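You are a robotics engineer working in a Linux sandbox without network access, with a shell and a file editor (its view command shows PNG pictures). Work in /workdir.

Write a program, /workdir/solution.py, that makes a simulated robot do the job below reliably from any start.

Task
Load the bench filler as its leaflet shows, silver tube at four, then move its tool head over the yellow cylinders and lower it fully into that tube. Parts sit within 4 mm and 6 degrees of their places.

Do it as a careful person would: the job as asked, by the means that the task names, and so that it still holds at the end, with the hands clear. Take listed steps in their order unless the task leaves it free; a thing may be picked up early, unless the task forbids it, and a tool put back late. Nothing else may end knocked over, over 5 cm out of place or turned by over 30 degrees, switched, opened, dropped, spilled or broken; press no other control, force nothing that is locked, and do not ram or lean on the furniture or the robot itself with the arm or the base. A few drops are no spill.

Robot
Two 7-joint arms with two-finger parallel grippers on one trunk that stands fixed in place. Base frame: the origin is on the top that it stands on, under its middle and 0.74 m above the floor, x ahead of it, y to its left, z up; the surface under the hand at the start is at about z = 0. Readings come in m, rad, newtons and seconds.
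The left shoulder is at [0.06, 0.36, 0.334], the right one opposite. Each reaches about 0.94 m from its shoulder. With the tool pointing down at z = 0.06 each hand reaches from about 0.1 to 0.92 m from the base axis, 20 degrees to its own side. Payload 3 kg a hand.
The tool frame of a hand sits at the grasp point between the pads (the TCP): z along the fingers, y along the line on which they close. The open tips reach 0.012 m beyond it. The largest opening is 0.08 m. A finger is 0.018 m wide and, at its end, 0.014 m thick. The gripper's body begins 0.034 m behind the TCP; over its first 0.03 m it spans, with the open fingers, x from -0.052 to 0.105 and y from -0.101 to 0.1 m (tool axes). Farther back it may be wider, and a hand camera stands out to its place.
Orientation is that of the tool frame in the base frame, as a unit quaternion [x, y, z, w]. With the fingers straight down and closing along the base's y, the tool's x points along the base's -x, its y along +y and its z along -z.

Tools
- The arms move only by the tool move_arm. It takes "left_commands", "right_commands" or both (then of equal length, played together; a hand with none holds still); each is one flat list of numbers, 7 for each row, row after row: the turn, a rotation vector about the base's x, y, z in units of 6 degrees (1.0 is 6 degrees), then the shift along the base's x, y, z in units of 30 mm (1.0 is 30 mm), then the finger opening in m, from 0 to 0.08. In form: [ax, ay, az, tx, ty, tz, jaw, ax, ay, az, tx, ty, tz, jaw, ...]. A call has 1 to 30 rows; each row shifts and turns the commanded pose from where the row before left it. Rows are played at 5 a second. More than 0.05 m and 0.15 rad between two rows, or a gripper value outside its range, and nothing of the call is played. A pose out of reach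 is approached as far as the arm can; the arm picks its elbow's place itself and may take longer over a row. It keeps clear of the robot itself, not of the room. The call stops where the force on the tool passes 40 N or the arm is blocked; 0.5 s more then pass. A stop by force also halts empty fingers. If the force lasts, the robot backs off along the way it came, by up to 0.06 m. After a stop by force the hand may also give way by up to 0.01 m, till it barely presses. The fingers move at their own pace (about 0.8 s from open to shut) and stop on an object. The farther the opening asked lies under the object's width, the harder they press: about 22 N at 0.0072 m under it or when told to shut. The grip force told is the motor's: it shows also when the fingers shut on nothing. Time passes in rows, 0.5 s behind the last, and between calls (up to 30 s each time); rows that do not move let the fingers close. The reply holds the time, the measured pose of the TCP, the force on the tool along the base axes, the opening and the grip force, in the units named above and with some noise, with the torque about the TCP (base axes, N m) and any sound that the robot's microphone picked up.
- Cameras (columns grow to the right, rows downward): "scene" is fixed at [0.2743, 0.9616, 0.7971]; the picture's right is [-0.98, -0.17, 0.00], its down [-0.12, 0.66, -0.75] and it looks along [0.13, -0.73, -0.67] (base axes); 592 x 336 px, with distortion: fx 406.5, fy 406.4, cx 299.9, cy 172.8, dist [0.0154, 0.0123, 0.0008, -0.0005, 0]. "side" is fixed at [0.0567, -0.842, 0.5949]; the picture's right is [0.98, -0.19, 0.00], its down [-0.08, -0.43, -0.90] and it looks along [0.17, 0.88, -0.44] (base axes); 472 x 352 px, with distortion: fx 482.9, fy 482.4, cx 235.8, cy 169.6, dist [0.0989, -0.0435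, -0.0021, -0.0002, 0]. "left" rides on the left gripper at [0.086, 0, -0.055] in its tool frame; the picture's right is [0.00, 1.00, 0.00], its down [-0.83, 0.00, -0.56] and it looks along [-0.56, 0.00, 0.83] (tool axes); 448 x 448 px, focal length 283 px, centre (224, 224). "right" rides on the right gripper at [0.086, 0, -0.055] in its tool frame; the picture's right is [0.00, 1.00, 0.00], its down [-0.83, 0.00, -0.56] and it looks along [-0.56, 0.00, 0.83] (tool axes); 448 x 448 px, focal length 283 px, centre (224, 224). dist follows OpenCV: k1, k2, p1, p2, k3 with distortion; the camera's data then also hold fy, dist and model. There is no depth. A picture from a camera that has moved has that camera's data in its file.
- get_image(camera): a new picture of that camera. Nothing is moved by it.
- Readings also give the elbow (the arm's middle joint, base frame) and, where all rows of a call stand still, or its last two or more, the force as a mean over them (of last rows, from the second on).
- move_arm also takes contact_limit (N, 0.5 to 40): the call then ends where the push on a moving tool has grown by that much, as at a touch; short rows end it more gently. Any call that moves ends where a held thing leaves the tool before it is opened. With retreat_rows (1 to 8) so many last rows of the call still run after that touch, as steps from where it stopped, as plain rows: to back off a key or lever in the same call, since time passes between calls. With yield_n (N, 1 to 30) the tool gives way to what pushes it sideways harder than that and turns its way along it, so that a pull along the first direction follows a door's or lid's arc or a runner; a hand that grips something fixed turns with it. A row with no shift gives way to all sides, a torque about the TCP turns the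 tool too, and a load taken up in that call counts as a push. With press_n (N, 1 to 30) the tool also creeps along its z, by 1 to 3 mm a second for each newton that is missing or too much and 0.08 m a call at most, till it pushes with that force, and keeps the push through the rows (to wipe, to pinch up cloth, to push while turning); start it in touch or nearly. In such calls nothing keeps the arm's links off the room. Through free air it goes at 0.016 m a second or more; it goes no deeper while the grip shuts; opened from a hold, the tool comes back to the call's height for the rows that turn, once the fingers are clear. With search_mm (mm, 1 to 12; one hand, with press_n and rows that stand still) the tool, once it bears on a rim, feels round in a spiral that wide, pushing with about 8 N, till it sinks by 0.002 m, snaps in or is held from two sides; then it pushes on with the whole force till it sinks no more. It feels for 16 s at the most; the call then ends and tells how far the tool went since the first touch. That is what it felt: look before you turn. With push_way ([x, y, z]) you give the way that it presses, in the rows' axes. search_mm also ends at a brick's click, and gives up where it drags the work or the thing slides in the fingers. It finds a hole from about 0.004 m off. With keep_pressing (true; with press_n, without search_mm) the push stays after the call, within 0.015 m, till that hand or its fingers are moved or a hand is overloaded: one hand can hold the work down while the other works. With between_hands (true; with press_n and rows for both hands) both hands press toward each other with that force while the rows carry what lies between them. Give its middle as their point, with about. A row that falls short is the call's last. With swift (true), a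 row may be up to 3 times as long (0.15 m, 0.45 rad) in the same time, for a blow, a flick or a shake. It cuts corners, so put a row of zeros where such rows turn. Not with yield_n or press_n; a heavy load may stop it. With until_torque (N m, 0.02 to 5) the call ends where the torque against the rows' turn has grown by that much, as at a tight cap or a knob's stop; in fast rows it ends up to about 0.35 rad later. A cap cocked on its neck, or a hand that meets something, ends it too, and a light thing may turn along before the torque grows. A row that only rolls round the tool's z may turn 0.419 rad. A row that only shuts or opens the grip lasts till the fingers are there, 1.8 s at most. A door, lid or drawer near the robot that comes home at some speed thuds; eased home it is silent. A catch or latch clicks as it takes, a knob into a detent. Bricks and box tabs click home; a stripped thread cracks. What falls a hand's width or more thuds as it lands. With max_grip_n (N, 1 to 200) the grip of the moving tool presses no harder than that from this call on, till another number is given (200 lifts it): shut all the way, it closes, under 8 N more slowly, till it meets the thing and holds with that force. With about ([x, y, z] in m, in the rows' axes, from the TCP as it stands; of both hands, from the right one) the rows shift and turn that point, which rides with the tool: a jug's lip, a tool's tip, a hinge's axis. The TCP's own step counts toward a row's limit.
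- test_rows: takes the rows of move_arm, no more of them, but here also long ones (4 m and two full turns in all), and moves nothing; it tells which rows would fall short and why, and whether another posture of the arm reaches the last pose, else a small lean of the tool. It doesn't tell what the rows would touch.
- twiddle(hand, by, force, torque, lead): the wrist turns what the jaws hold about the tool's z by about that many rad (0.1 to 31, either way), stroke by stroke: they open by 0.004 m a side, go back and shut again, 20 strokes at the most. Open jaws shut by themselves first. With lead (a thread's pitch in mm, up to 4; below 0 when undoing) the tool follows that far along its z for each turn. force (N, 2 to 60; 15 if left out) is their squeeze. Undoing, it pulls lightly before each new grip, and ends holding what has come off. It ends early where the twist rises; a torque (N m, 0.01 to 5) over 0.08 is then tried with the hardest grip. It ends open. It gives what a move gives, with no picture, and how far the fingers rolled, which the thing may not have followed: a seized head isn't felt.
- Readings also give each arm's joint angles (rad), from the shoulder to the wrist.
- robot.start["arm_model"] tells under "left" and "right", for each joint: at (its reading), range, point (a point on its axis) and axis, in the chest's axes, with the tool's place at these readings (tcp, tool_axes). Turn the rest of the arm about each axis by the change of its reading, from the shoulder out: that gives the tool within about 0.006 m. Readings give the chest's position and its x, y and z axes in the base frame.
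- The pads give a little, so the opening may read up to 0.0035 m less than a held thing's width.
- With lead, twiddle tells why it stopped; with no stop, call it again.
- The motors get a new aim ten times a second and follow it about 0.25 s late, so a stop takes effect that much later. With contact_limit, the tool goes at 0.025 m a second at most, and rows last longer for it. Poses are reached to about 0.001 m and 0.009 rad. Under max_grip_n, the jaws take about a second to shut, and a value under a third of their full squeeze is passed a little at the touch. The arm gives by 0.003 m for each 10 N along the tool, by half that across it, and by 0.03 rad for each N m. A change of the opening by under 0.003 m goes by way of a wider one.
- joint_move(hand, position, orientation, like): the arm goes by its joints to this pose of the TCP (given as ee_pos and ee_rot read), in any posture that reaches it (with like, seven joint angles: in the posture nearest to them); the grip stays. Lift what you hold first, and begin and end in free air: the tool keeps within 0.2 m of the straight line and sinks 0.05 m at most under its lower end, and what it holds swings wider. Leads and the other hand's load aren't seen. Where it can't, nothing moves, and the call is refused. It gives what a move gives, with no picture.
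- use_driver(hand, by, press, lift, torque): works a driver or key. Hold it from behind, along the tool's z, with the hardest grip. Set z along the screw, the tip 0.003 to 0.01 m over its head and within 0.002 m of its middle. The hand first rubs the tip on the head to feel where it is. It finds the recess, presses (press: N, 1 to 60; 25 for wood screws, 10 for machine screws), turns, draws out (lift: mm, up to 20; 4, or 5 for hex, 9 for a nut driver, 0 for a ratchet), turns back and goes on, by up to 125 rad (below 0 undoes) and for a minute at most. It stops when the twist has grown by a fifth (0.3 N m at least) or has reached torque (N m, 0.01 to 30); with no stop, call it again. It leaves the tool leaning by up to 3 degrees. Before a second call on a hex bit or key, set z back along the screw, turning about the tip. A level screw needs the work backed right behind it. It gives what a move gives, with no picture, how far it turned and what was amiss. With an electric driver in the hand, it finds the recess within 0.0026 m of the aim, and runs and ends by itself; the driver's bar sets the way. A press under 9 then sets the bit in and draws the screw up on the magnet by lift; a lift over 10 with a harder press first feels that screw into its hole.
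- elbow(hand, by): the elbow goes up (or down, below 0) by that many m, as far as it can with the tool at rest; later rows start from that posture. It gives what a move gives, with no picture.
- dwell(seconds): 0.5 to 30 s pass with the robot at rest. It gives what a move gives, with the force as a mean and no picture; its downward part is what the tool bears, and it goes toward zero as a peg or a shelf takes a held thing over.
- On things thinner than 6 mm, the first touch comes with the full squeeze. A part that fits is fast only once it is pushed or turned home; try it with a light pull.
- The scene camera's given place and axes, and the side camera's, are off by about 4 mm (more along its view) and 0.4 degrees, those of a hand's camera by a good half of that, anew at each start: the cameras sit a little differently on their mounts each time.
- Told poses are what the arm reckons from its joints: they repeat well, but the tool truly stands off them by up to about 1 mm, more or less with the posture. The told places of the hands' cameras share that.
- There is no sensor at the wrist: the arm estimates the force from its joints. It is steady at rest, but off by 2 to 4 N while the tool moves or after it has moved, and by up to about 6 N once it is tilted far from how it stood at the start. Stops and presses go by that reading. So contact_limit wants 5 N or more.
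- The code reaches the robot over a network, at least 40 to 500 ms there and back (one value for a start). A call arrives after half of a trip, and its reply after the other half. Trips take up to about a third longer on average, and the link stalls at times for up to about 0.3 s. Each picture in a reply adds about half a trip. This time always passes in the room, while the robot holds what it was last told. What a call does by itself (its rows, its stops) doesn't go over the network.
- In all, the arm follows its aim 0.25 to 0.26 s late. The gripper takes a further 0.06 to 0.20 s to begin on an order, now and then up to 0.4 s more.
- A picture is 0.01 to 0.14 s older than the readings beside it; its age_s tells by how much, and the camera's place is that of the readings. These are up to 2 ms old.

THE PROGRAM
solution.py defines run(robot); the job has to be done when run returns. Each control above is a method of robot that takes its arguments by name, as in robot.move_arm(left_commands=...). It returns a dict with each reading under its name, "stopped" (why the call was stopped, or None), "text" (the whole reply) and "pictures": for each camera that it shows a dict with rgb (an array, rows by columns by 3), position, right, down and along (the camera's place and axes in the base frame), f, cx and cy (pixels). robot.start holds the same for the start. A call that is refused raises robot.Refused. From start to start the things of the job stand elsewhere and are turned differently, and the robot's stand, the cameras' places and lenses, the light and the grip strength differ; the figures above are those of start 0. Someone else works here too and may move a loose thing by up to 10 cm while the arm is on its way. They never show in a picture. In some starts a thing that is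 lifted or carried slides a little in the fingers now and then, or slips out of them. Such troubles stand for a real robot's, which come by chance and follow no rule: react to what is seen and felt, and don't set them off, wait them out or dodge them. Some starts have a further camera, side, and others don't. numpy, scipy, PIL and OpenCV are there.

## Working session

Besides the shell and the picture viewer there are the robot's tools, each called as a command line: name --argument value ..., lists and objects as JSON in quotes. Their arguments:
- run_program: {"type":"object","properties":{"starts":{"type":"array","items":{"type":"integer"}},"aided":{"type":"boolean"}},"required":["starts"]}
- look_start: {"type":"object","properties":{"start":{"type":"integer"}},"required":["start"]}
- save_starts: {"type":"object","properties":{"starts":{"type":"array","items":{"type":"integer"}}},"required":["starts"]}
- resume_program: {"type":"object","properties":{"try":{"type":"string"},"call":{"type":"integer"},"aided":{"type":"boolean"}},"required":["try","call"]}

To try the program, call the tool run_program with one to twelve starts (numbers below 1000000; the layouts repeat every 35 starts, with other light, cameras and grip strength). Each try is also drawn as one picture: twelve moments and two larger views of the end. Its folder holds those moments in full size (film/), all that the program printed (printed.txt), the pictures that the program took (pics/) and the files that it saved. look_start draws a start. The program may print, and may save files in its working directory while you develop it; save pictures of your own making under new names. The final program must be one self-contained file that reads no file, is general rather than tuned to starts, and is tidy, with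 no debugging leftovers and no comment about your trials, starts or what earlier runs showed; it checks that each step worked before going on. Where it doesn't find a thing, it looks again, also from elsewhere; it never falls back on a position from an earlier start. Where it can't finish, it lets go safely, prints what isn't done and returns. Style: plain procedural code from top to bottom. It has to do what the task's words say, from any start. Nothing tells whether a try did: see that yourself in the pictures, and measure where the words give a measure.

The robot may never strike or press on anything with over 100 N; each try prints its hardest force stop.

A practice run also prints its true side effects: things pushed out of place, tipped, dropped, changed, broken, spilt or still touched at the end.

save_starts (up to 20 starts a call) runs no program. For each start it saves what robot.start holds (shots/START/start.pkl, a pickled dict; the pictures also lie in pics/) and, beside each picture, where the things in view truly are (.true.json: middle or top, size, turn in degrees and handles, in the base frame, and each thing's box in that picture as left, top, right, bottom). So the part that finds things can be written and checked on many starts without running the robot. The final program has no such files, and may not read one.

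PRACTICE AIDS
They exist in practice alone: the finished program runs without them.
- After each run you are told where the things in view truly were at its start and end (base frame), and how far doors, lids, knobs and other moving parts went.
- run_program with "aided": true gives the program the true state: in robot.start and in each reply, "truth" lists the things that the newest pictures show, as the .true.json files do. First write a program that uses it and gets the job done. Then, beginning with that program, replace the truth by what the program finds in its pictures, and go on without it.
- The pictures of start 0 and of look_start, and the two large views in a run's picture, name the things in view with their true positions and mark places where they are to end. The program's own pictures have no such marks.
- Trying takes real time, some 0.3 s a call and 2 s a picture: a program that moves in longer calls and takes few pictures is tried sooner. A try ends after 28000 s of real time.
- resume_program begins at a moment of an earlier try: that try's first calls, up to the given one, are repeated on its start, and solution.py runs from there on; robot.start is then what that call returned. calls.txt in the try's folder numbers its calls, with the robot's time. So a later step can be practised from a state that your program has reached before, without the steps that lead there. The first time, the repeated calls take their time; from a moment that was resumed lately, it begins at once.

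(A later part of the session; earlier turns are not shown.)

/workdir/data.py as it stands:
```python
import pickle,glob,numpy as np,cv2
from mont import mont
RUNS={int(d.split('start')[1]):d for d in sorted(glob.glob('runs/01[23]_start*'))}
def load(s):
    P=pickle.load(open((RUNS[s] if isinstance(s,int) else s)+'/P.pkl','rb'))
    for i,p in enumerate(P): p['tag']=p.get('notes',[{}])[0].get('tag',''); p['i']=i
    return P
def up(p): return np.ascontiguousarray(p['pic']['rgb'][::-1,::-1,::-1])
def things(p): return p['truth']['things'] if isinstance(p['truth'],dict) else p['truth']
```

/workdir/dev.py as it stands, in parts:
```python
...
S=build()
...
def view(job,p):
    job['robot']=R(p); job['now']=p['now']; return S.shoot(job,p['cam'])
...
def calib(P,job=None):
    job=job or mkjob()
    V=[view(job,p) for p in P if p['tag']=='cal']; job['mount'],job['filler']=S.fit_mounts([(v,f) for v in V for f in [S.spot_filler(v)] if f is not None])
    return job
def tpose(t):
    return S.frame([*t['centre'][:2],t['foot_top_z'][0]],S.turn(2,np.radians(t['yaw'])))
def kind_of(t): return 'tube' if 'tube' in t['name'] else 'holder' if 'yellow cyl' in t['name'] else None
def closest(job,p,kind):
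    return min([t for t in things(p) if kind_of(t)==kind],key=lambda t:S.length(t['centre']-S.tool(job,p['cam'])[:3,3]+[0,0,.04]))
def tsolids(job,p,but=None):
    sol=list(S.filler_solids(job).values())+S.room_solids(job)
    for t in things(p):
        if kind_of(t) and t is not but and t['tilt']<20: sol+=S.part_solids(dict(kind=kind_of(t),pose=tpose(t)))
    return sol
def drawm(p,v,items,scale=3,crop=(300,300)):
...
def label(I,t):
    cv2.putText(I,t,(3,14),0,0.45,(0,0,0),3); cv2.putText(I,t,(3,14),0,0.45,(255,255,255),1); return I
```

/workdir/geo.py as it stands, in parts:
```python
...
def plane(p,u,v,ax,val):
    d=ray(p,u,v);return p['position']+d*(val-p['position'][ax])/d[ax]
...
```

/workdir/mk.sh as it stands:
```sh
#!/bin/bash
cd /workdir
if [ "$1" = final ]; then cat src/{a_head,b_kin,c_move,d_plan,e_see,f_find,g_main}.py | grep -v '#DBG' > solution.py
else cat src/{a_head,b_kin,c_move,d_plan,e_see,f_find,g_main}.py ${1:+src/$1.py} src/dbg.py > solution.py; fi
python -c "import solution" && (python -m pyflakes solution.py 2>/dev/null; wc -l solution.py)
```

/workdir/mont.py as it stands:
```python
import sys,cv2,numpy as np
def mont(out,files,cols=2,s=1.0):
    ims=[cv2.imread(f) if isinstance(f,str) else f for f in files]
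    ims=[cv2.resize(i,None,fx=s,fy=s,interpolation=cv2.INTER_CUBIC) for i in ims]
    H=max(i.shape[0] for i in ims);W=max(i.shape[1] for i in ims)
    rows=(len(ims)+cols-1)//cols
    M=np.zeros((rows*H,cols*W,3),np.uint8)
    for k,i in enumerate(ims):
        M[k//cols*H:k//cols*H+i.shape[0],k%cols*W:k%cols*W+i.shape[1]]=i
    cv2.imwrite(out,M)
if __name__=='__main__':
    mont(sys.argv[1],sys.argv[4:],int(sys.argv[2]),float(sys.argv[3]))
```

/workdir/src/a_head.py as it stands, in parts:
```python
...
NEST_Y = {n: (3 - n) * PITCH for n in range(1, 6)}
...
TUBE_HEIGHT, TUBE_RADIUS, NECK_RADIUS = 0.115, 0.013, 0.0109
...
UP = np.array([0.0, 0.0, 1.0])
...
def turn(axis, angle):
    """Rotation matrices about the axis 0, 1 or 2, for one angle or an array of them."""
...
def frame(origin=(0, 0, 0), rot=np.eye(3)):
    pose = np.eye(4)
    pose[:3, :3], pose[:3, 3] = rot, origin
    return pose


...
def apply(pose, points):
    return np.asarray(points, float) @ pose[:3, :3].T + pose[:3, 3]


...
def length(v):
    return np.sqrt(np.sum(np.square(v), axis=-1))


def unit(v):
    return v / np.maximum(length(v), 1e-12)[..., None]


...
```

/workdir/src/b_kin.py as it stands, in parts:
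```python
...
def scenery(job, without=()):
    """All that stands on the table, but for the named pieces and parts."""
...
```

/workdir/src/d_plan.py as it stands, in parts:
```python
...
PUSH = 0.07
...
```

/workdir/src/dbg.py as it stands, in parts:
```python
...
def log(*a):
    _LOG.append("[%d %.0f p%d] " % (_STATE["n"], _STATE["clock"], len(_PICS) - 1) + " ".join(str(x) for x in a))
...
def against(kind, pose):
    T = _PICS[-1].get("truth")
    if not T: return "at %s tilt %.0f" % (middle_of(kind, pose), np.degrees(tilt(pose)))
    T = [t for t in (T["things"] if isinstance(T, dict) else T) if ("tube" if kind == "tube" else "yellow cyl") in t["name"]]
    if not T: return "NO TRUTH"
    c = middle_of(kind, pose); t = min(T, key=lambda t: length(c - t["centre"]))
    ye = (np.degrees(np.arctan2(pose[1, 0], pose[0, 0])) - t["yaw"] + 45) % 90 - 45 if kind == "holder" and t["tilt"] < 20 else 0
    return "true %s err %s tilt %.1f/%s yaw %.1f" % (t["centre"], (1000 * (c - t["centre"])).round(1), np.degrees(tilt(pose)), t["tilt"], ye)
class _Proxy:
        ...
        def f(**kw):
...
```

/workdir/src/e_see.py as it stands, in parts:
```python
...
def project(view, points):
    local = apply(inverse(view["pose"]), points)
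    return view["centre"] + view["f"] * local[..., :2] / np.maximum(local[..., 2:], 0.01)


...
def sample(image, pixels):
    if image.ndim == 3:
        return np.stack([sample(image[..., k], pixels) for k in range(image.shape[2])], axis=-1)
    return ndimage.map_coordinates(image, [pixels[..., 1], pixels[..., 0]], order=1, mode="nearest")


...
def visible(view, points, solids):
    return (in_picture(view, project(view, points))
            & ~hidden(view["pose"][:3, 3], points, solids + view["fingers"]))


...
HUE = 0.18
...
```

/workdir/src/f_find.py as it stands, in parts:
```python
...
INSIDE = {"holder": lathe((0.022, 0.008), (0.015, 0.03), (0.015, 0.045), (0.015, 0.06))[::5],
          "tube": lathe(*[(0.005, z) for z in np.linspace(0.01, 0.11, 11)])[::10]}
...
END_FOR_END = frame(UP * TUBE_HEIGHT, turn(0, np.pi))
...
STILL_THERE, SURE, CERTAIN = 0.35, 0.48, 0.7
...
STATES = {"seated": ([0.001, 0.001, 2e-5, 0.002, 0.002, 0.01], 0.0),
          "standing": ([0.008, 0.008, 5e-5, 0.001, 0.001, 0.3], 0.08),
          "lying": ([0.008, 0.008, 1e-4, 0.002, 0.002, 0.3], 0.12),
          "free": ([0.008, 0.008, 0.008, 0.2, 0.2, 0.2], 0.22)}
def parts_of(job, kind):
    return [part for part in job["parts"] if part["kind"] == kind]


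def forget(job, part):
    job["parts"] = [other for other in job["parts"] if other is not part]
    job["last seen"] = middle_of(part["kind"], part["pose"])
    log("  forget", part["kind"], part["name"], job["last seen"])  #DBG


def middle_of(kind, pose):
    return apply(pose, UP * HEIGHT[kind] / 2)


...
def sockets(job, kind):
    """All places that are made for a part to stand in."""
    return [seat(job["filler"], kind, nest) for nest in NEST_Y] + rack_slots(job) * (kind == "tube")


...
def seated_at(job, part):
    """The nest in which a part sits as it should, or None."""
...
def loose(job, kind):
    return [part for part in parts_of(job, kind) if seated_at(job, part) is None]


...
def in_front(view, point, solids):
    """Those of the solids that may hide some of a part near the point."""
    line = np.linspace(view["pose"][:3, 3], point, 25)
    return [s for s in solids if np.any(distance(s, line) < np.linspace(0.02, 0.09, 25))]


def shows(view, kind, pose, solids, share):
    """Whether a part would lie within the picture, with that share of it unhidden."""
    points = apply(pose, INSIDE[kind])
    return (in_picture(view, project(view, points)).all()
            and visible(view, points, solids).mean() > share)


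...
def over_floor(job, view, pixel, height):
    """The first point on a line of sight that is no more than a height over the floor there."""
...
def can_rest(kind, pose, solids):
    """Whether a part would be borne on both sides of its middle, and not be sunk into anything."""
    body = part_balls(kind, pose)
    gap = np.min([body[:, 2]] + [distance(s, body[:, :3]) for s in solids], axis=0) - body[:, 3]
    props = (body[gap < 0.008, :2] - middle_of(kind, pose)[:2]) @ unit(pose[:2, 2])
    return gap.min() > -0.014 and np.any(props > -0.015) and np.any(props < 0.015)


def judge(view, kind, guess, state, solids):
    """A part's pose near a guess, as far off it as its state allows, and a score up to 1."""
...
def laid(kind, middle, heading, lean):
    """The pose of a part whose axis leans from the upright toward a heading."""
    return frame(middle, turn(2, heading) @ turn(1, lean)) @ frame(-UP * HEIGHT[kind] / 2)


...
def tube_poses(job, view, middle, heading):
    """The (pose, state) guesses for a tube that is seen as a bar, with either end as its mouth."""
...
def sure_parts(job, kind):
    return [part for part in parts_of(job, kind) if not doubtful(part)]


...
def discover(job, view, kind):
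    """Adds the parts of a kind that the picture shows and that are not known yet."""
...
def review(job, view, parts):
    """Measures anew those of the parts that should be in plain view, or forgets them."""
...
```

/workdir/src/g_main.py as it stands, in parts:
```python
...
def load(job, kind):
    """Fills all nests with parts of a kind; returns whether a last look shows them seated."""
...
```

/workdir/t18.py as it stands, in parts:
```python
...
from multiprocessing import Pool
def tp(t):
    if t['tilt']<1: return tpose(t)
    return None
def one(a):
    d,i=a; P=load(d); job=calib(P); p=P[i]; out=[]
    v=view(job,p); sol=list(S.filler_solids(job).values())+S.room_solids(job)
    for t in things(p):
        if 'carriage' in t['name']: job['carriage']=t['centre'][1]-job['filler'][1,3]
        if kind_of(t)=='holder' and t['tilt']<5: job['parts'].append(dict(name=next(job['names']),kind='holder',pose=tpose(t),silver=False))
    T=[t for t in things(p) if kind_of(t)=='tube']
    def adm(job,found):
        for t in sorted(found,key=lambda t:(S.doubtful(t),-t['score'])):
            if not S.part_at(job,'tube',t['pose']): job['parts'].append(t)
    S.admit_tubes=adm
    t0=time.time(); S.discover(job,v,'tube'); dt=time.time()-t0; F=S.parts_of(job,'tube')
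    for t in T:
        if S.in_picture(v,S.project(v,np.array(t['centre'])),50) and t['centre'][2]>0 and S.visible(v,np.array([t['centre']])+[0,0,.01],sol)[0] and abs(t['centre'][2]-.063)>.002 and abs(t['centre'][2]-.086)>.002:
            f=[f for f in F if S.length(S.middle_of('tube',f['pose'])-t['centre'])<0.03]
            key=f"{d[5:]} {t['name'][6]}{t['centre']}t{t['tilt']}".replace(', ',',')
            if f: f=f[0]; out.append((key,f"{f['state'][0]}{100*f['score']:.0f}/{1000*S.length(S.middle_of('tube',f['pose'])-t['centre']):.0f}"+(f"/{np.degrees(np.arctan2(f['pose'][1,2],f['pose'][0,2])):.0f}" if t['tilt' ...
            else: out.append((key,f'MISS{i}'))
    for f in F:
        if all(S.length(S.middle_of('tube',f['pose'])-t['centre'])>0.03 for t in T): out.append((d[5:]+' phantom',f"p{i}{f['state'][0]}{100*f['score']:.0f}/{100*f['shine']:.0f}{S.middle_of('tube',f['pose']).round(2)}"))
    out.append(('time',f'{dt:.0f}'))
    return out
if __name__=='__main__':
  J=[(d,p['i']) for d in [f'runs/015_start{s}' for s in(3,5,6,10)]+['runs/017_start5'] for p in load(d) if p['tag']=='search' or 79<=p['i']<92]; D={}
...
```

View /workdir/v/a.png

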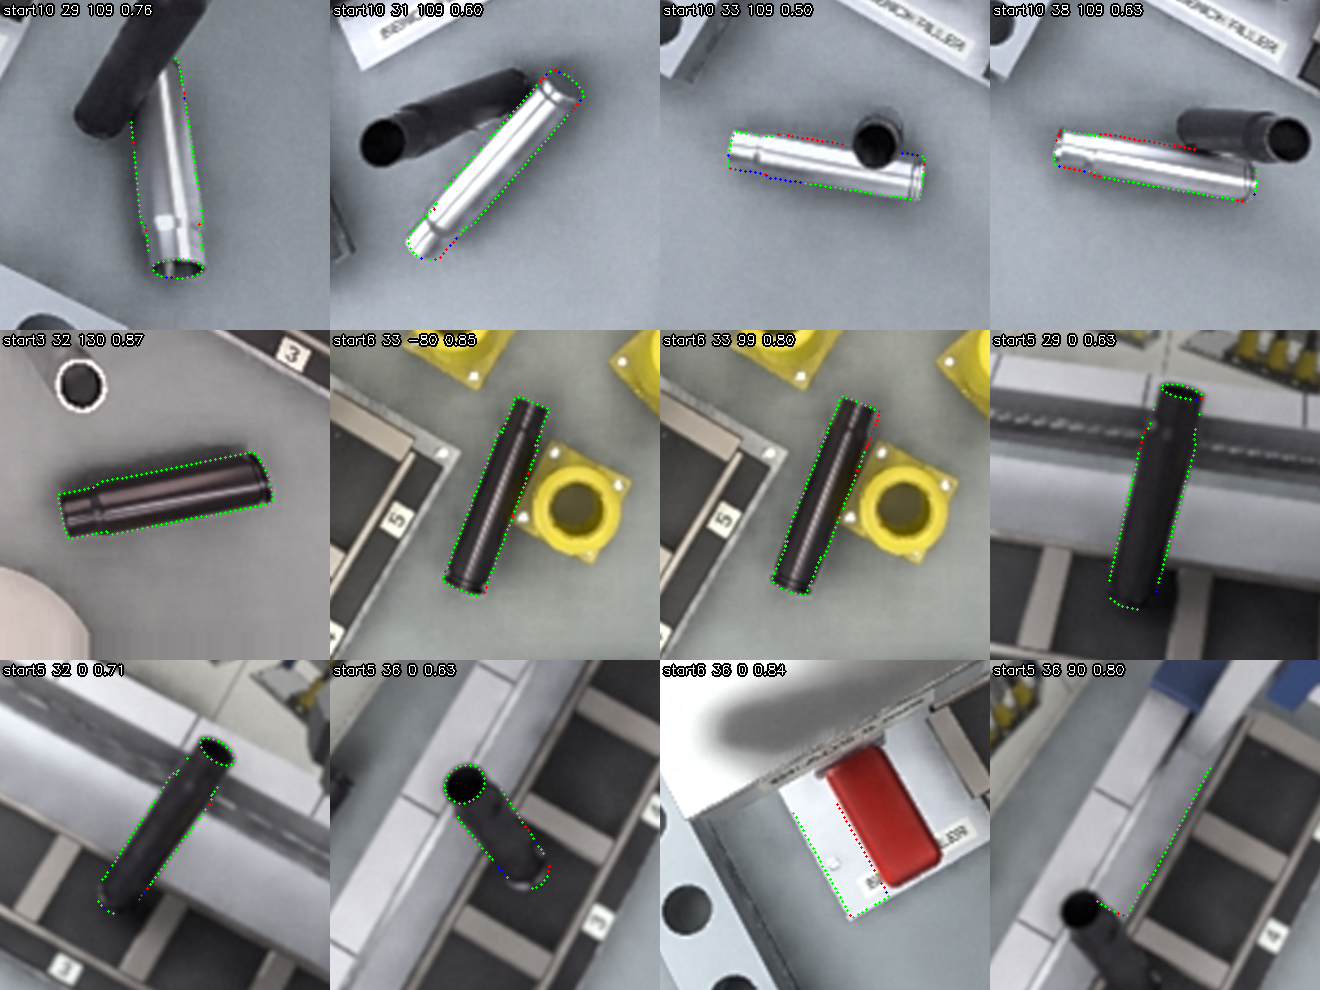

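```bash
cd /workdir && cat > ed.py <<'E'
class Ed:
    def __init__(s,name): s.f=f'src/{name}.py' if '.' not in name else name; s.s=open(s.f).read()
    def __enter__(s): return s
    def __exit__(s,t,*a):
        if t is None: open(s.f,'w').write(s.s)
    def sub(s,a,b,new):
        i=s.s.index(a); j=s.s.index(b,i) if b else len(s.s); s.s=s.s[:i]+new+s.s[j:]
    def rep(s,a,b):
        assert s.s.count(a)==1,(s.s.count(a),a); s.s=s.s.replace(a,b)
E
python - <<'E'
from ed import Ed
with Ed('f_find') as e:
    e.rep('''    return pose, share - handicap - 0.3 * (state != "seated" and not can_rest(kind, pose, solids))
''','''    if state != "seated":
        share *= min(1, 0.6 + 0.5 * len(yellow) / len(inside)) - 0.4 * (not can_rest(kind, pose, solids))
    return {"kind": kind, "pose": pose, "state": state, "score": share - handicap}
''')
    e.rep('''    """A part's pose near a guess, as far off it as its state allows, and a score up to 1."""''','''    """A part near a guess, as far off it as its state allows, with a score of up to 1."""''')
    e.sub('def locate','def laid','''def best_of(view, kind, guesses, solids, best=None):
    """The part that fits best of (pose, state) guesses; a good fit spares the unlikelier states."""
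    for guess, state in sorted(guesses, key=lambda guess: STATES[guess[1]][1]):
        if not best or state == best["state"] or best["score"] < 0.96 - 1.5 * STATES[state][1]:
            part = judge(view, kind, guess, state, solids)
            if not best or part["score"] > best["score"]:
                best = part
    return best


def locate(job, view, kind, guesses, solids):
    """The part that the picture shows at the place of some guesses, or None."""
    near = [(socket, "seated") for socket in sockets(job, kind)
            if length(middle_of(kind, socket) - middle_of(kind, guesses[0][0])) < 0.03]
    part = best_of(view, kind, near + [guess for guess in guesses if guess[1] != "seated"], solids)
    for slide in (0.022, 0.011) * (kind == "tube"):
        if part["state"] in ("lying", "free") and part["score"] > STILL_THERE:
            part = best_of(view, kind, tube_poses(
                job, view, middle_of(kind, part["pose"]), part["pose"][:3, 2],
                (0, -14 * slide, 14 * slide), (0, -slide, slide)), solids, part)
    if part["score"] > 0.3: log("  locate", kind, part["state"], "%.2f" % part["score"], against(kind, part["pose"]))  #DBG
    return part if part["score"] > SURE else None


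''')
    e.sub('def tube_poses','def doubtful','''def tube_poses(job, view, middle, axis, slopes, slides):
    """The (pose, state) guesses that look about like a tube with this middle and this axis."""
    sight, pixel = unit(middle - view["pose"][:3, 3]), project(view, middle)
    level = unit(np.cross(np.cross(axis, sight), UP))
    low = over_floor(job, view, pixel, TUBE_RADIUS)
    tries = [(over_floor(job, view, pixel, TUBE_HEIGHT / 2), UP, "standing")]
    for slide, sign in itertools.product(slides, (1, -1)):
        tries.append((low + level * slide, sign * level, "lying"))
        tries += [(middle + axis * slide, sign * (axis + sight * slope), "free") for slope in slopes]
    return [(laid("tube", point, np.arctan2(y, x), np.arctan2(np.hypot(x, y), z)), state)
            for point, (x, y, z), state in tries[::-1]]


''')
    e.rep('yield tube_poses(job, view, middle, heading)','yield tube_poses(job, view, middle, axis, (0, -0.6, 0.6, -1.4, 1.4), [0])')
    e.rep('for _, middle, heading in sorted','for _, middle, axis in sorted')
    e.rep('(score, middle, heading) of','(score, middle, axis) of')
    e.rep('''CELL, 0]), heading)
''','''CELL, 0]), plane[:3, 0])
''')
    e.rep('''            log("  check", kind, seated_at(job, part), "%.2f" % judge(view, kind, pose, state, solids)[1])  #DBG
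            if judge(view, kind, pose, state, solids)[1] > STILL_THERE:''','''            log("  check", kind, seated_at(job, part), "%.2f" % judge(view, kind, pose, state, solids)["score"])  #DBG
            if judge(view, kind, pose, state, solids)["score"] > STILL_THERE:''')
    e.rep('''        elif state != "seated":
            guesses += [(pose @ END_FOR_END, way) for way in {state, "free"}]
''','')
    e.rep('END_FOR_END = frame(UP * TUBE_HEIGHT, turn(0, np.pi))\n','')
E
OMP_NUM_THREADS=1 timeout 570 python t18.py
```

```text
015_start3 s[0.25,0.425,0.058]t0 s81/1/80 s67/1/87 s81/1/80 MISS32
015_start3 b[0.209,0.325,0.013]t90 l80/1/130/61 l86/1/130/66 l64/8/-49/58 l81/1/130/52
time 3 4 4 5 3 4 4 6 3 2 3 5 4 4 7 2 3 4 6 5 6 3 9 4 4 4 5 4 4 8 4 7 3 4 5 6 7 5 4 4 6 5 5 4 5 5 5 5 5 4 7 3 4 7 4 3 5 3
015_start3 b[0.354,0.628,0.058]t0 s88/1/52 MISS32 s81/1/54 s64/1/53
015_start3 phantom p28f55/64[0.41 0.62 0.1 ] p29f59/97[0.36 0.1  0.02] p30l51/60[0.31 0.16 0.03] p33f54/105[0.52 0.21 0.05] p33f52/94[0.45 0.25 0.05] p33f51/106[0.51 0.33 0.05] p34f57/102[0.51 0.2  0.04] p34f51/101[0.51 0.31 0.06] p34f50/71[0.54 0.07 0.09] p37f66/68[0.4  0.6  0.11]
015_start3 b[0.163,0.113,0.013]t90 l88/1/-174/57 l87/1/-174/50 l87/1/-174/53 l88/1/-174/53
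015_start5 b[0.397,0.184,0.072]t30 MISS29 f58/26/-69/47 f58/16/-37/50
015_start5 phantom p29l61/63[ 0.44 -0.07  0.01] p29f55/63[0.31 0.26 0.05] p31l58/79[0.36 0.   0.03] p32l56/67[ 0.42 -0.02  0.01] p32f52/84[0.38 0.   0.03] p36l84/92[0.41 0.1  0.02] p36f56/96[0.51 0.14 0.04] p36f53/101[ 0.3  -0.05  0.01] p37f71/82[0.3  0.19 0.04] p37f58/86[ 0.34 -0.01  0.05] p38l61/48[0.41 0.19 0.03] p39s74/72[0.42 0.57 0.06]
015_start5 b[0.237,0.458,0.013]t90 l78/1/-92/54 l80/2/-92/80 l85/1/-92/59 l84/0/-92/56
015_start5 b[0.388,0.568,0.049]t90 l71/0/180/67 l64/2/-180/56 l78/2/-180/54 MISS39
015_start5 b[0.499,0.253,0.013]t90 MISS34 l84/2/86/49 l83/3/86/50
015_start6 b[0.19,0.358,0.013]t90 l58/10/90/55 l85/2/-89/50 l85/1/-89/66 l88/1/-89/55
015_start6 b[0.251,0.149,0.058]t0 s92/1/55 MISS31 MISS34 s88/1/48 s91/1/53
015_start6 s[0.25,0.234,0.058]t0 s71/1/82 s76/1/82 s87/1/81 s64/1/79 s78/1/87
015_start6 phantom p30l52/59[0.31 0.02 0.03] p31f49/103[0.52 0.14 0.08] p31f49/84[0.5  0.1  0.08] p32f59/73[0.42 0.42 0.1 ] p33f59/98[ 0.36 -0.1   0.03] p36l76/121[0.36 0.38 0.02] p37f77/121[0.39 0.38 0.06] p39l61/73[0.31 0.14 0.04] p39l54/69[ 0.31 -0.04  0.03] p40l53/64[0.31 0.1  0.03] p41f55/115[0.31 0.48 0.09]
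015_start6 b[0.272,-0.1,0.013]t90 l80/0/-80/51 l85/0/-80/52 l87/1/-80/50 l84/1/-81/49 MISS39 MISS40
015_start6 b[0.176,-0.009,0.013]t90 l86/1/-143/61 l85/1/-143/49 l84/2/-143/52 l79/1/37/51 l84/0/-143/51
015_start10 b[0.283,0.177,0.013]t90 l79/0/77/50 l81/2/-104/54 l84/1/-104/49 l85/1/77/48 l82/7/76/53
015_start10 b[0.25,0.475,0.058]t0 s85/1/49 s82/2/54 MISS33 s88/1/61
015_start10 b[0.356,0.526,0.019]t90 MISS29 l85/2/-91/59 l84/1/-91/50
015_start10 s[0.216,0.493,0.013]t90 f48/4/-76/88 f62/11/108/122 MISS33 f60/5/-71/115
015_start10 phantom p30l64/97[0.36 0.05 0.03] p32f61/57[0.43 0.03 0.09] p35f48/69[ 0.54 -0.02  0.09] p38f49/103[0.33 0.49 0.02]
015_start10 b[0.119,0.259,0.013]t90 l84/2/-143/54 l88/2/-143/53
017_start5 b[0.417,0.178,0.019]t90 l58/0/-87/44 MISS80 MISS81 f68/3/-86/49 l72/1/-87/57 l49/1/93/44 l77/9/89/60
017_start5 phantom p81l63/96[0.45 0.14 0.02] p82f59/81[0.41 0.52 0.09] p83l60/81[0.36 0.   0.04] p87f77/119[0.39 0.48 0.07] p88l74/94[0.41 0.06 0.02] p88l65/90[0.41 0.29 0.02] p91f53/114[0.31 0.58 0.09]
```

```bash
cd /workdir && python - <<'E'
from ed import Ed
with Ed('t18.py') as e:
    e.rep("            else: out.append((key,f'MISS{i}'))","""            else: out.append((key,f'MISS{i}'))
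            if t['tilt']>5:
                g=S.laid('tube',t['centre'],np.radians(HEAD[round(1000*t['centre'][0])]),np.radians(t['tilt']))
                if not f or S.length(f['pose'][:3,3]-g[:3,3])>0.005:
                    so=S.in_front(v,t['centre'],S.scenery({**job,'parts':S.parts_of(job,'holder')})); r=S.judge(v,'tube',g,'lying' if t['tilt']>85 else 'free',so); x=f or r
                    cv2.imwrite(f'v/k/{d[5:]}_{i}_{t["centre"][0]}.png',label(drawm(p,v,[('tube',x['pose'],so)],2,(260,260)),f"{d[14:]} {i} {'got %.2f'%f['score'] if f else 'miss'} true {r['score']:.2f}"))""")
    e.rep("def tp(t):","HEAD={209:130,163:-174,397:0,237:-92,388:180,499:86,190:-89,272:-80,176:-143,283:77,356:-91,216:109,119:-143,417:-87}\ndef tp(t):")
E
mkdir -p v/k; rm -f v/k/*; OMP_NUM_THREADS=1 timeout 570 python t18.py >/dev/null; python mont.py v/a.png 6 0.9 v/k/*.png
```

```text
(no output)
```

View /workdir/v/a.png

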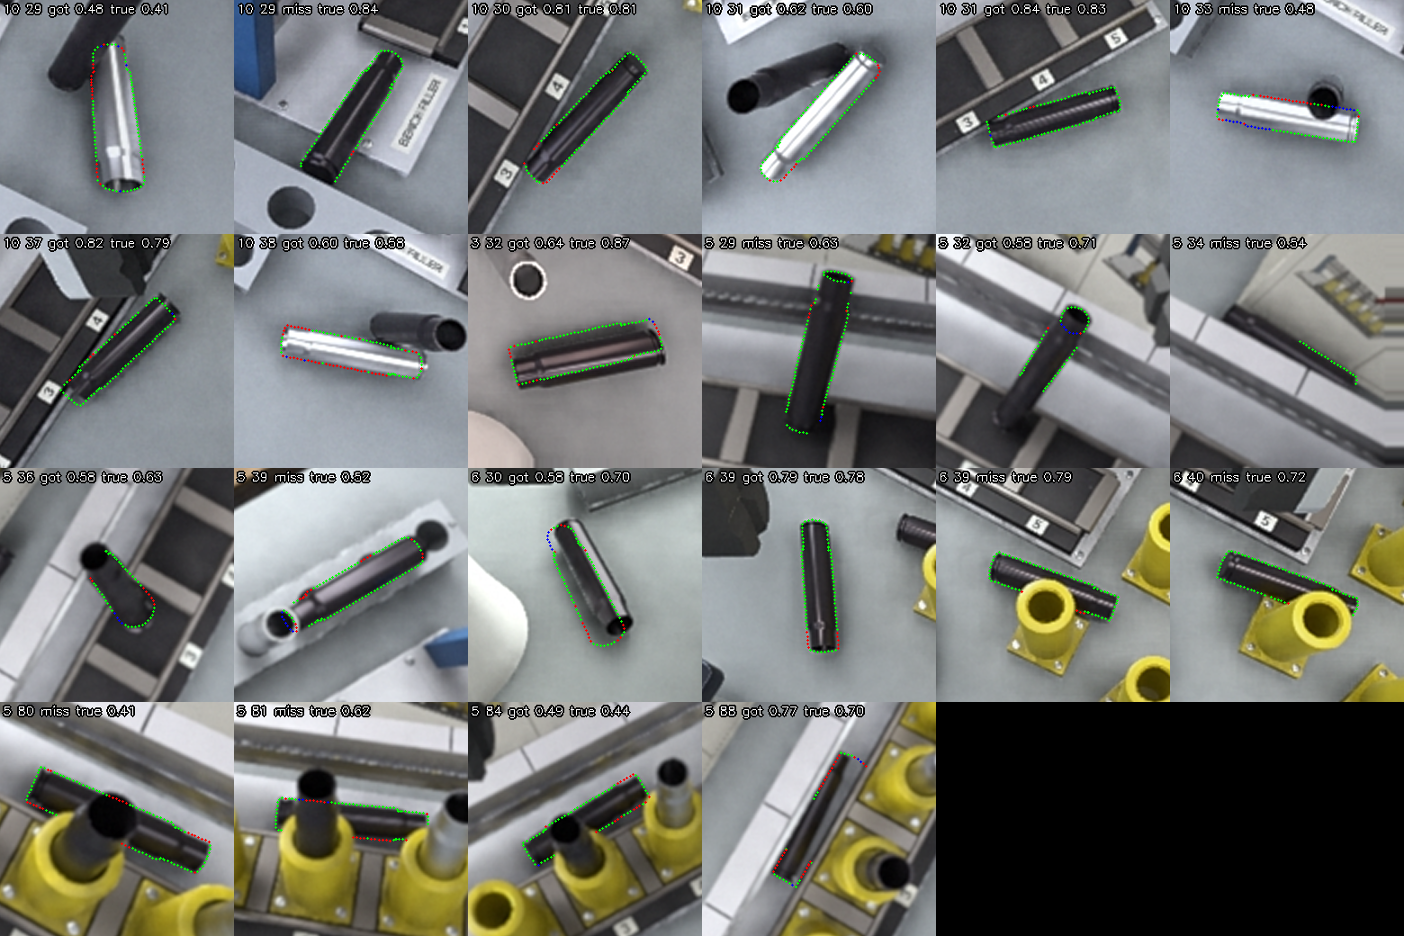

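```bash
cd /workdir && python - <<'E'
from ed import Ed
with Ed('f_find') as e:
    e.sub('    for slide in (0.022, 0.011)','    if part["score"] > 0.3: log','''    for slope, along, aside in REFINEMENTS * (kind == "tube"):
        if part["state"] in ("lying", "free") and part["score"] > STILL_THERE:
            middle, axis = middle_of(kind, part["pose"]), part["pose"][:3, 2]
            shift = axis * along + unit(np.cross(axis, middle - view["pose"][:3, 3])) * aside
            guesses = [guess for s in (0, -1, 1) for guess in
                       tube_poses(job, view, middle + s * shift, axis, {0, -slope, slope})]
            part = best_of(view, kind, guesses, solids, part)
''')
    e.sub('def tube_poses','def doubtful','''def tube_poses(job, view, middle, axis, slopes):
    """The (pose, state) guesses that look about like a tube with this middle and this axis."""
    sight, pixel = unit(middle - view["pose"][:3, 3]), project(view, middle)
    low, level = over_floor(job, view, pixel, TUBE_RADIUS), np.cross(np.cross(axis, sight), UP)
    tries = [(low, level, "lying"), (low, -level, "lying"),
             (over_floor(job, view, pixel, TUBE_HEIGHT / 2), UP, "standing")]
    tries += [(middle, sign * (axis + sight * slope), "free") for slope in slopes for sign in (1, -1)]
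    return [(laid("tube", point, np.arctan2(y, x), np.arctan2(np.hypot(x, y), z)), state)
            for point, (x, y, z), state in tries]


''')
    e.rep('(0, -0.6, 0.6, -1.4, 1.4), [0])','(0, -0.6, 0.6, -1.4, 1.4))')
    e.rep('bar[0] > 0.3','bar[0] > 0.22')
    e.rep('''

def parts_of''','''
# A loose tube's fit is tried again from nearby: with another slope, moved along, moved aside.
REFINEMENTS = ((0, 0, 0.008), (0.45, 0.024, 0), (0.2, 0.011, 0))


def parts_of''')
    e.rep('''        else:
            forget(job, part)
''','''        else:
            forget(job, part)
            job["disproved"].append(job["last seen"])
''')
with Ed('e_see') as e:
    e.rep('(np.abs(misses - slopes @ step) < 1.2)','np.clip(1.6 - np.abs(misses - slopes @ step), 0, 1)')
with Ed('g_main') as e:
    e.rep('ALL_ROUND = range(-180, 180, 30)\n\n\n','')
    e.rep('''            review(job, view, loose(job, kind))
            discover(job, view, kind)
        if len(parts_of(job, kind)) >= len(NEST_Y):''','''            review(job, view, loose(job, kind))
            discover(job, view, kind)
        if len(sure_parts(job, kind)) >= len(NEST_Y):''')
    e.rep('''"last seen": None}''','''"last seen": None, "disproved": []}''')
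    e.rep('''            job["last seen"] = None
            break''','''            job["last seen"], job["disproved"] = None, []
            break''')
    e.rep('''        if stuck > 2:
            break''','''        if stuck == 2:
            job["disproved"] = []
        if stuck > 2:
            break''')
E
OMP_NUM_THREADS=1 timeout 570 python t18.py | cut -c1-330; ./mk.sh
```

```text
015_start3 s[0.25,0.425,0.058]t0 s81/1/80 s62/1/87 s80/1/80 MISS32
015_start3 b[0.209,0.325,0.013]t90 l80/1/130/61 l83/1/130/66 l85/1/130/55 l80/1/130/52
time 3 4 5 6 3 3 4 7 4 2 3 6 5 4 7 2 4 5 7 5 6 3 8 5 5 6 6 5 4 10 4 8 4 3 4 7 6 6 5 5 7 5 6 5 6 4 6 7 5 5 7 2 3 7 4 3 4 4
015_start3 b[0.354,0.628,0.058]t0 s86/1/52 MISS32 s77/1/54 s61/1/53
015_start3 b[0.163,0.113,0.013]t90 l85/1/-174/57 l84/1/-174/50 l84/1/-174/53 l85/1/-174/53
015_start3 phantom p29f56/96[0.36 0.1  0.03] p33f54/104[0.52 0.23 0.05] p33f50/106[0.51 0.34 0.05] p34f57/99[0.52 0.18 0.04] p34f54/101[0.51 0.31 0.06] p37f60/68[0.4  0.6  0.12]
015_start5 b[0.397,0.184,0.072]t30 MISS29 f55/18/-40/48 f52/19/-33/52
015_start5 phantom p29f63/62[ 0.45 -0.07  0.01] p29f49/63[0.31 0.26 0.05] p31l54/79[0.36 0.   0.03] p36l81/92[0.41 0.1  0.02] p36f51/96[0.51 0.14 0.05] p36f49/101[ 0.3  -0.05  0.01] p37f62/59[ 0.4  -0.01  0.1 ] p37f51/86[ 0.34 -0.01  0.05] p39s73/72[0.42 0.57 0.06]
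015_start5 b[0.237,0.458,0.013]t90 l76/1/-92/54 l77/2/-92/80 l82/1/-92/59 l79/0/-92/56
015_start5 b[0.388,0.568,0.049]t90 l69/0/180/67 l63/2/-180/56 l73/2/-180/54 MISS39
015_start5 b[0.499,0.253,0.013]t90 MISS34 l78/2/86/49 l78/3/86/50
015_start6 b[0.19,0.358,0.013]t90 l67/3/-88/62 l82/2/-89/50 l81/1/-89/66 l87/1/-89/55
015_start6 b[0.251,0.149,0.058]t0 s88/1/55 MISS31 MISS34 s89/1/48 s81/1/53
015_start6 s[0.25,0.234,0.058]t0 s65/1/82 s73/1/82 s87/1/81 s62/1/79 s71/1/87
015_start6 phantom p30l49/98[0.53 0.6  0.01] p32f54/73[0.42 0.42 0.1 ] p33l54/98[ 0.36 -0.1   0.03] p36l70/121[0.36 0.38 0.02] p36l52/112[0.36 0.32 0.02] p37f77/121[0.39 0.38 0.07] p39l57/75[0.31 0.08 0.03] p39l50/69[ 0.31 -0.04  0.03] p40l50/64[0.31 0.1  0.03] p41f54/115[0.31 0.48 0.09]
015_start6 b[0.272,-0.1,0.013]t90 l79/0/-80/51 l81/0/-80/52 l85/1/-80/50 l82/1/-81/49 MISS39 MISS40
015_start6 b[0.176,-0.009,0.013]t90 l83/1/-143/61 l81/1/-143/49 l83/2/-143/52 l79/1/-143/51 l82/0/-143/51
015_start10 b[0.283,0.177,0.013]t90 l77/0/77/50 l80/1/76/54 l80/1/-104/49 l83/1/77/48 l78/7/76/53
015_start10 b[0.25,0.475,0.058]t0 s84/1/49 s79/2/54 MISS33 s84/1/61
015_start10 b[0.356,0.526,0.019]t90 MISS29 l82/2/-91/59 l81/1/-91/50
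015_start10 s[0.216,0.493,0.013]t90 MISS29 f58/8/108/122 MISS33 f57/9/-70/116
015_start10 phantom p30l58/97[0.36 0.05 0.03] p32f55/57[0.43 0.03 0.08]
015_start10 b[0.119,0.259,0.013]t90 l82/2/-143/54 l85/2/-143/53
017_start5 b[0.417,0.178,0.019]t90 l53/0/-87/44 MISS80 MISS81 l65/4/-86/48 l66/1/-87/57 MISS84 l67/2/-87/54
017_start5 phantom p81l55/96[0.45 0.14 0.02] p82f54/81[0.41 0.52 0.1 ] p83l57/81[0.36 0.   0.04] p87f71/119[0.4  0.48 0.09] p88l68/94[0.41 0.06 0.02] p88l65/90[0.41 0.29 0.02] p91f52/114[0.31 0.58 0.09]
1881 solution.py
```

```bash
cd /workdir && cat > t19.py <<'E'
from dev import *
from multiprocessing import Pool
import glob,pickle
def one(d):
    P=load(d); out=[]; job=calib(P)
    for p in P[:95]:
        if p['tag'] in('head','cal','') or p['tag'].startswith('held'): continue
        v=view(job,p)
        for t in things(p):
            k=kind_of(t)
            if not k or t['tilt']>1 or k not in p['tag']: continue
            g=tpose(t); near=[s for s in S.sockets(job,k) if S.length(s[:3,3]-g[:3,3])<0.004]
            if not near and g[2,3]>0.007: continue
            g,st=(near[0],'seated') if near else (g,'standing')
            sol=S.in_front(v,S.middle_of(k,g),tsolids(job,p,t))
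            if not S.shows(v,k,g,sol,0.45) or S.length(v['pose'][:3,3]-g[:3,3])>0.6: continue
            if p['tag'][:4] in('left','hove') and t is not closest(job,p,k): continue
            r=S.judge(v,k,g,st,sol); ins=S.apply(r['pose'],S.INSIDE[k]); y=S.sample(v['yellow'],S.project(v,ins[S.visible(v,ins,sol)]))
            out.append(((t['name'][6:12],st,'nest' if g[2,3]>0.01 else 'out',p['tag'][:4]),r['score'],np.percentile(y,80),f"{d[5:]}:{p['i']}"))
    return out
D={}
for o in Pool(2).map(one,sorted(sum([glob.glob(f'runs/{a}_*') for a in sys.argv[1:]],[]))):
    for k,*x in o: D.setdefault(k,[]).append(x)
np.set_printoptions(precision=2)
for k in sorted(D): x=D[k]; print(*k,len(x),'score',np.percentile([a[0] for a in x],[0,10,50]),'yellow',np.percentile([a[1] for a in x],[0,50,100]),min(x)[2])
E
OMP_NUM_THREADS=1 python t19.py 017
```

```text
black  seated nest left 15 score [0.83 0.88 0.94] yellow [0.01 0.04 0.08] 017_start1:36
black  seated nest row  12 score [0.85 0.91 0.92] yellow [0.02 0.04 0.08] 017_start3:55
black  seated nest seek 12 score [0.42 0.61 0.73] yellow [-0.02  0.01  0.05] 017_start5:83
black  seated out hove 16 score [0.74 0.76 0.82] yellow [-0.03 -0.01 -0.  ] 017_start5:64
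black  seated out left 1 score [0.8 0.8 0.8] yellow [-0.02 -0.02 -0.02] 017_start5:65
black  seated out seek 20 score [0.75 0.77 0.87] yellow [-0.03 -0.01  0.01] 017_start0:32
silver seated nest left 4 score [0.58 0.66 0.87] yellow [0.08 0.11 0.13] 017_start5:73
silver seated nest row  3 score [0.9  0.91 0.93] yellow [0.06 0.07 0.1 ] 017_start0:53
silver seated nest seek 7 score [0.41 0.42 0.71] yellow [0.   0.04 0.09] 017_start5:83
silver seated out hove 4 score [0.71 0.76 0.9 ] yellow [-0.03 -0.01 -0.  ] 017_start5:70
silver seated out seek 4 score [0.6  0.68 0.88] yellow [-0.    0.01  0.02] 017_start5:63
yellow seated nest hove 16 score [0.82 0.87 0.89] yellow [0.44 0.5  0.61] 017_start5:37
yellow seated nest left 20 score [0.54 0.77 0.91] yellow [0.45 0.53 0.58] 017_start3:29
yellow seated nest row  90 score [0.59 0.76 0.9 ] yellow [0.47 0.55 0.62] 017_start5:35
yellow standing out hove 23 score [0.74 0.77 0.83] yellow [0.4  0.51 0.62] 017_start5:28
yellow standing out left 2 score [0.79 0.8  0.83] yellow [0.52 0.57 0.63] 017_start5:29
yellow standing out seek 21 score [0.66 0.69 0.76] yellow [0.51 0.55 0.59] 017_start3:6
```

```bash
cd /workdir && python - <<'E'
from ed import Ed
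with Ed('f_find') as e:
    e.rep('''    yellow = sample(view["yellow"], project(view, inside[visible(view, inside, solids)])) > HUE
''','''    pixels = project(view, inside[visible(view, inside, solids)])
    yellow = sample(view["yellow"], pixels) > HUE + 0.07
''')
E
./mk.sh; cat > ev.sh <<'E'
#!/bin/bash
# usage: ev.sh RUN : events per start
for d in $(ls -d runs/$1_start* | sort -t t -k3 -n); do echo "== $d"; grep -h 'LOST\|NOT \|PUSH\|no route\|Trace\|thud\|blocked\|passed\|put plan cost [3-9]' $d/log.txt | cut -c1-${2:-95} | head -${3:-14}; done
E
chmod +x ev.sh
```

```text
1882 solution.py
```

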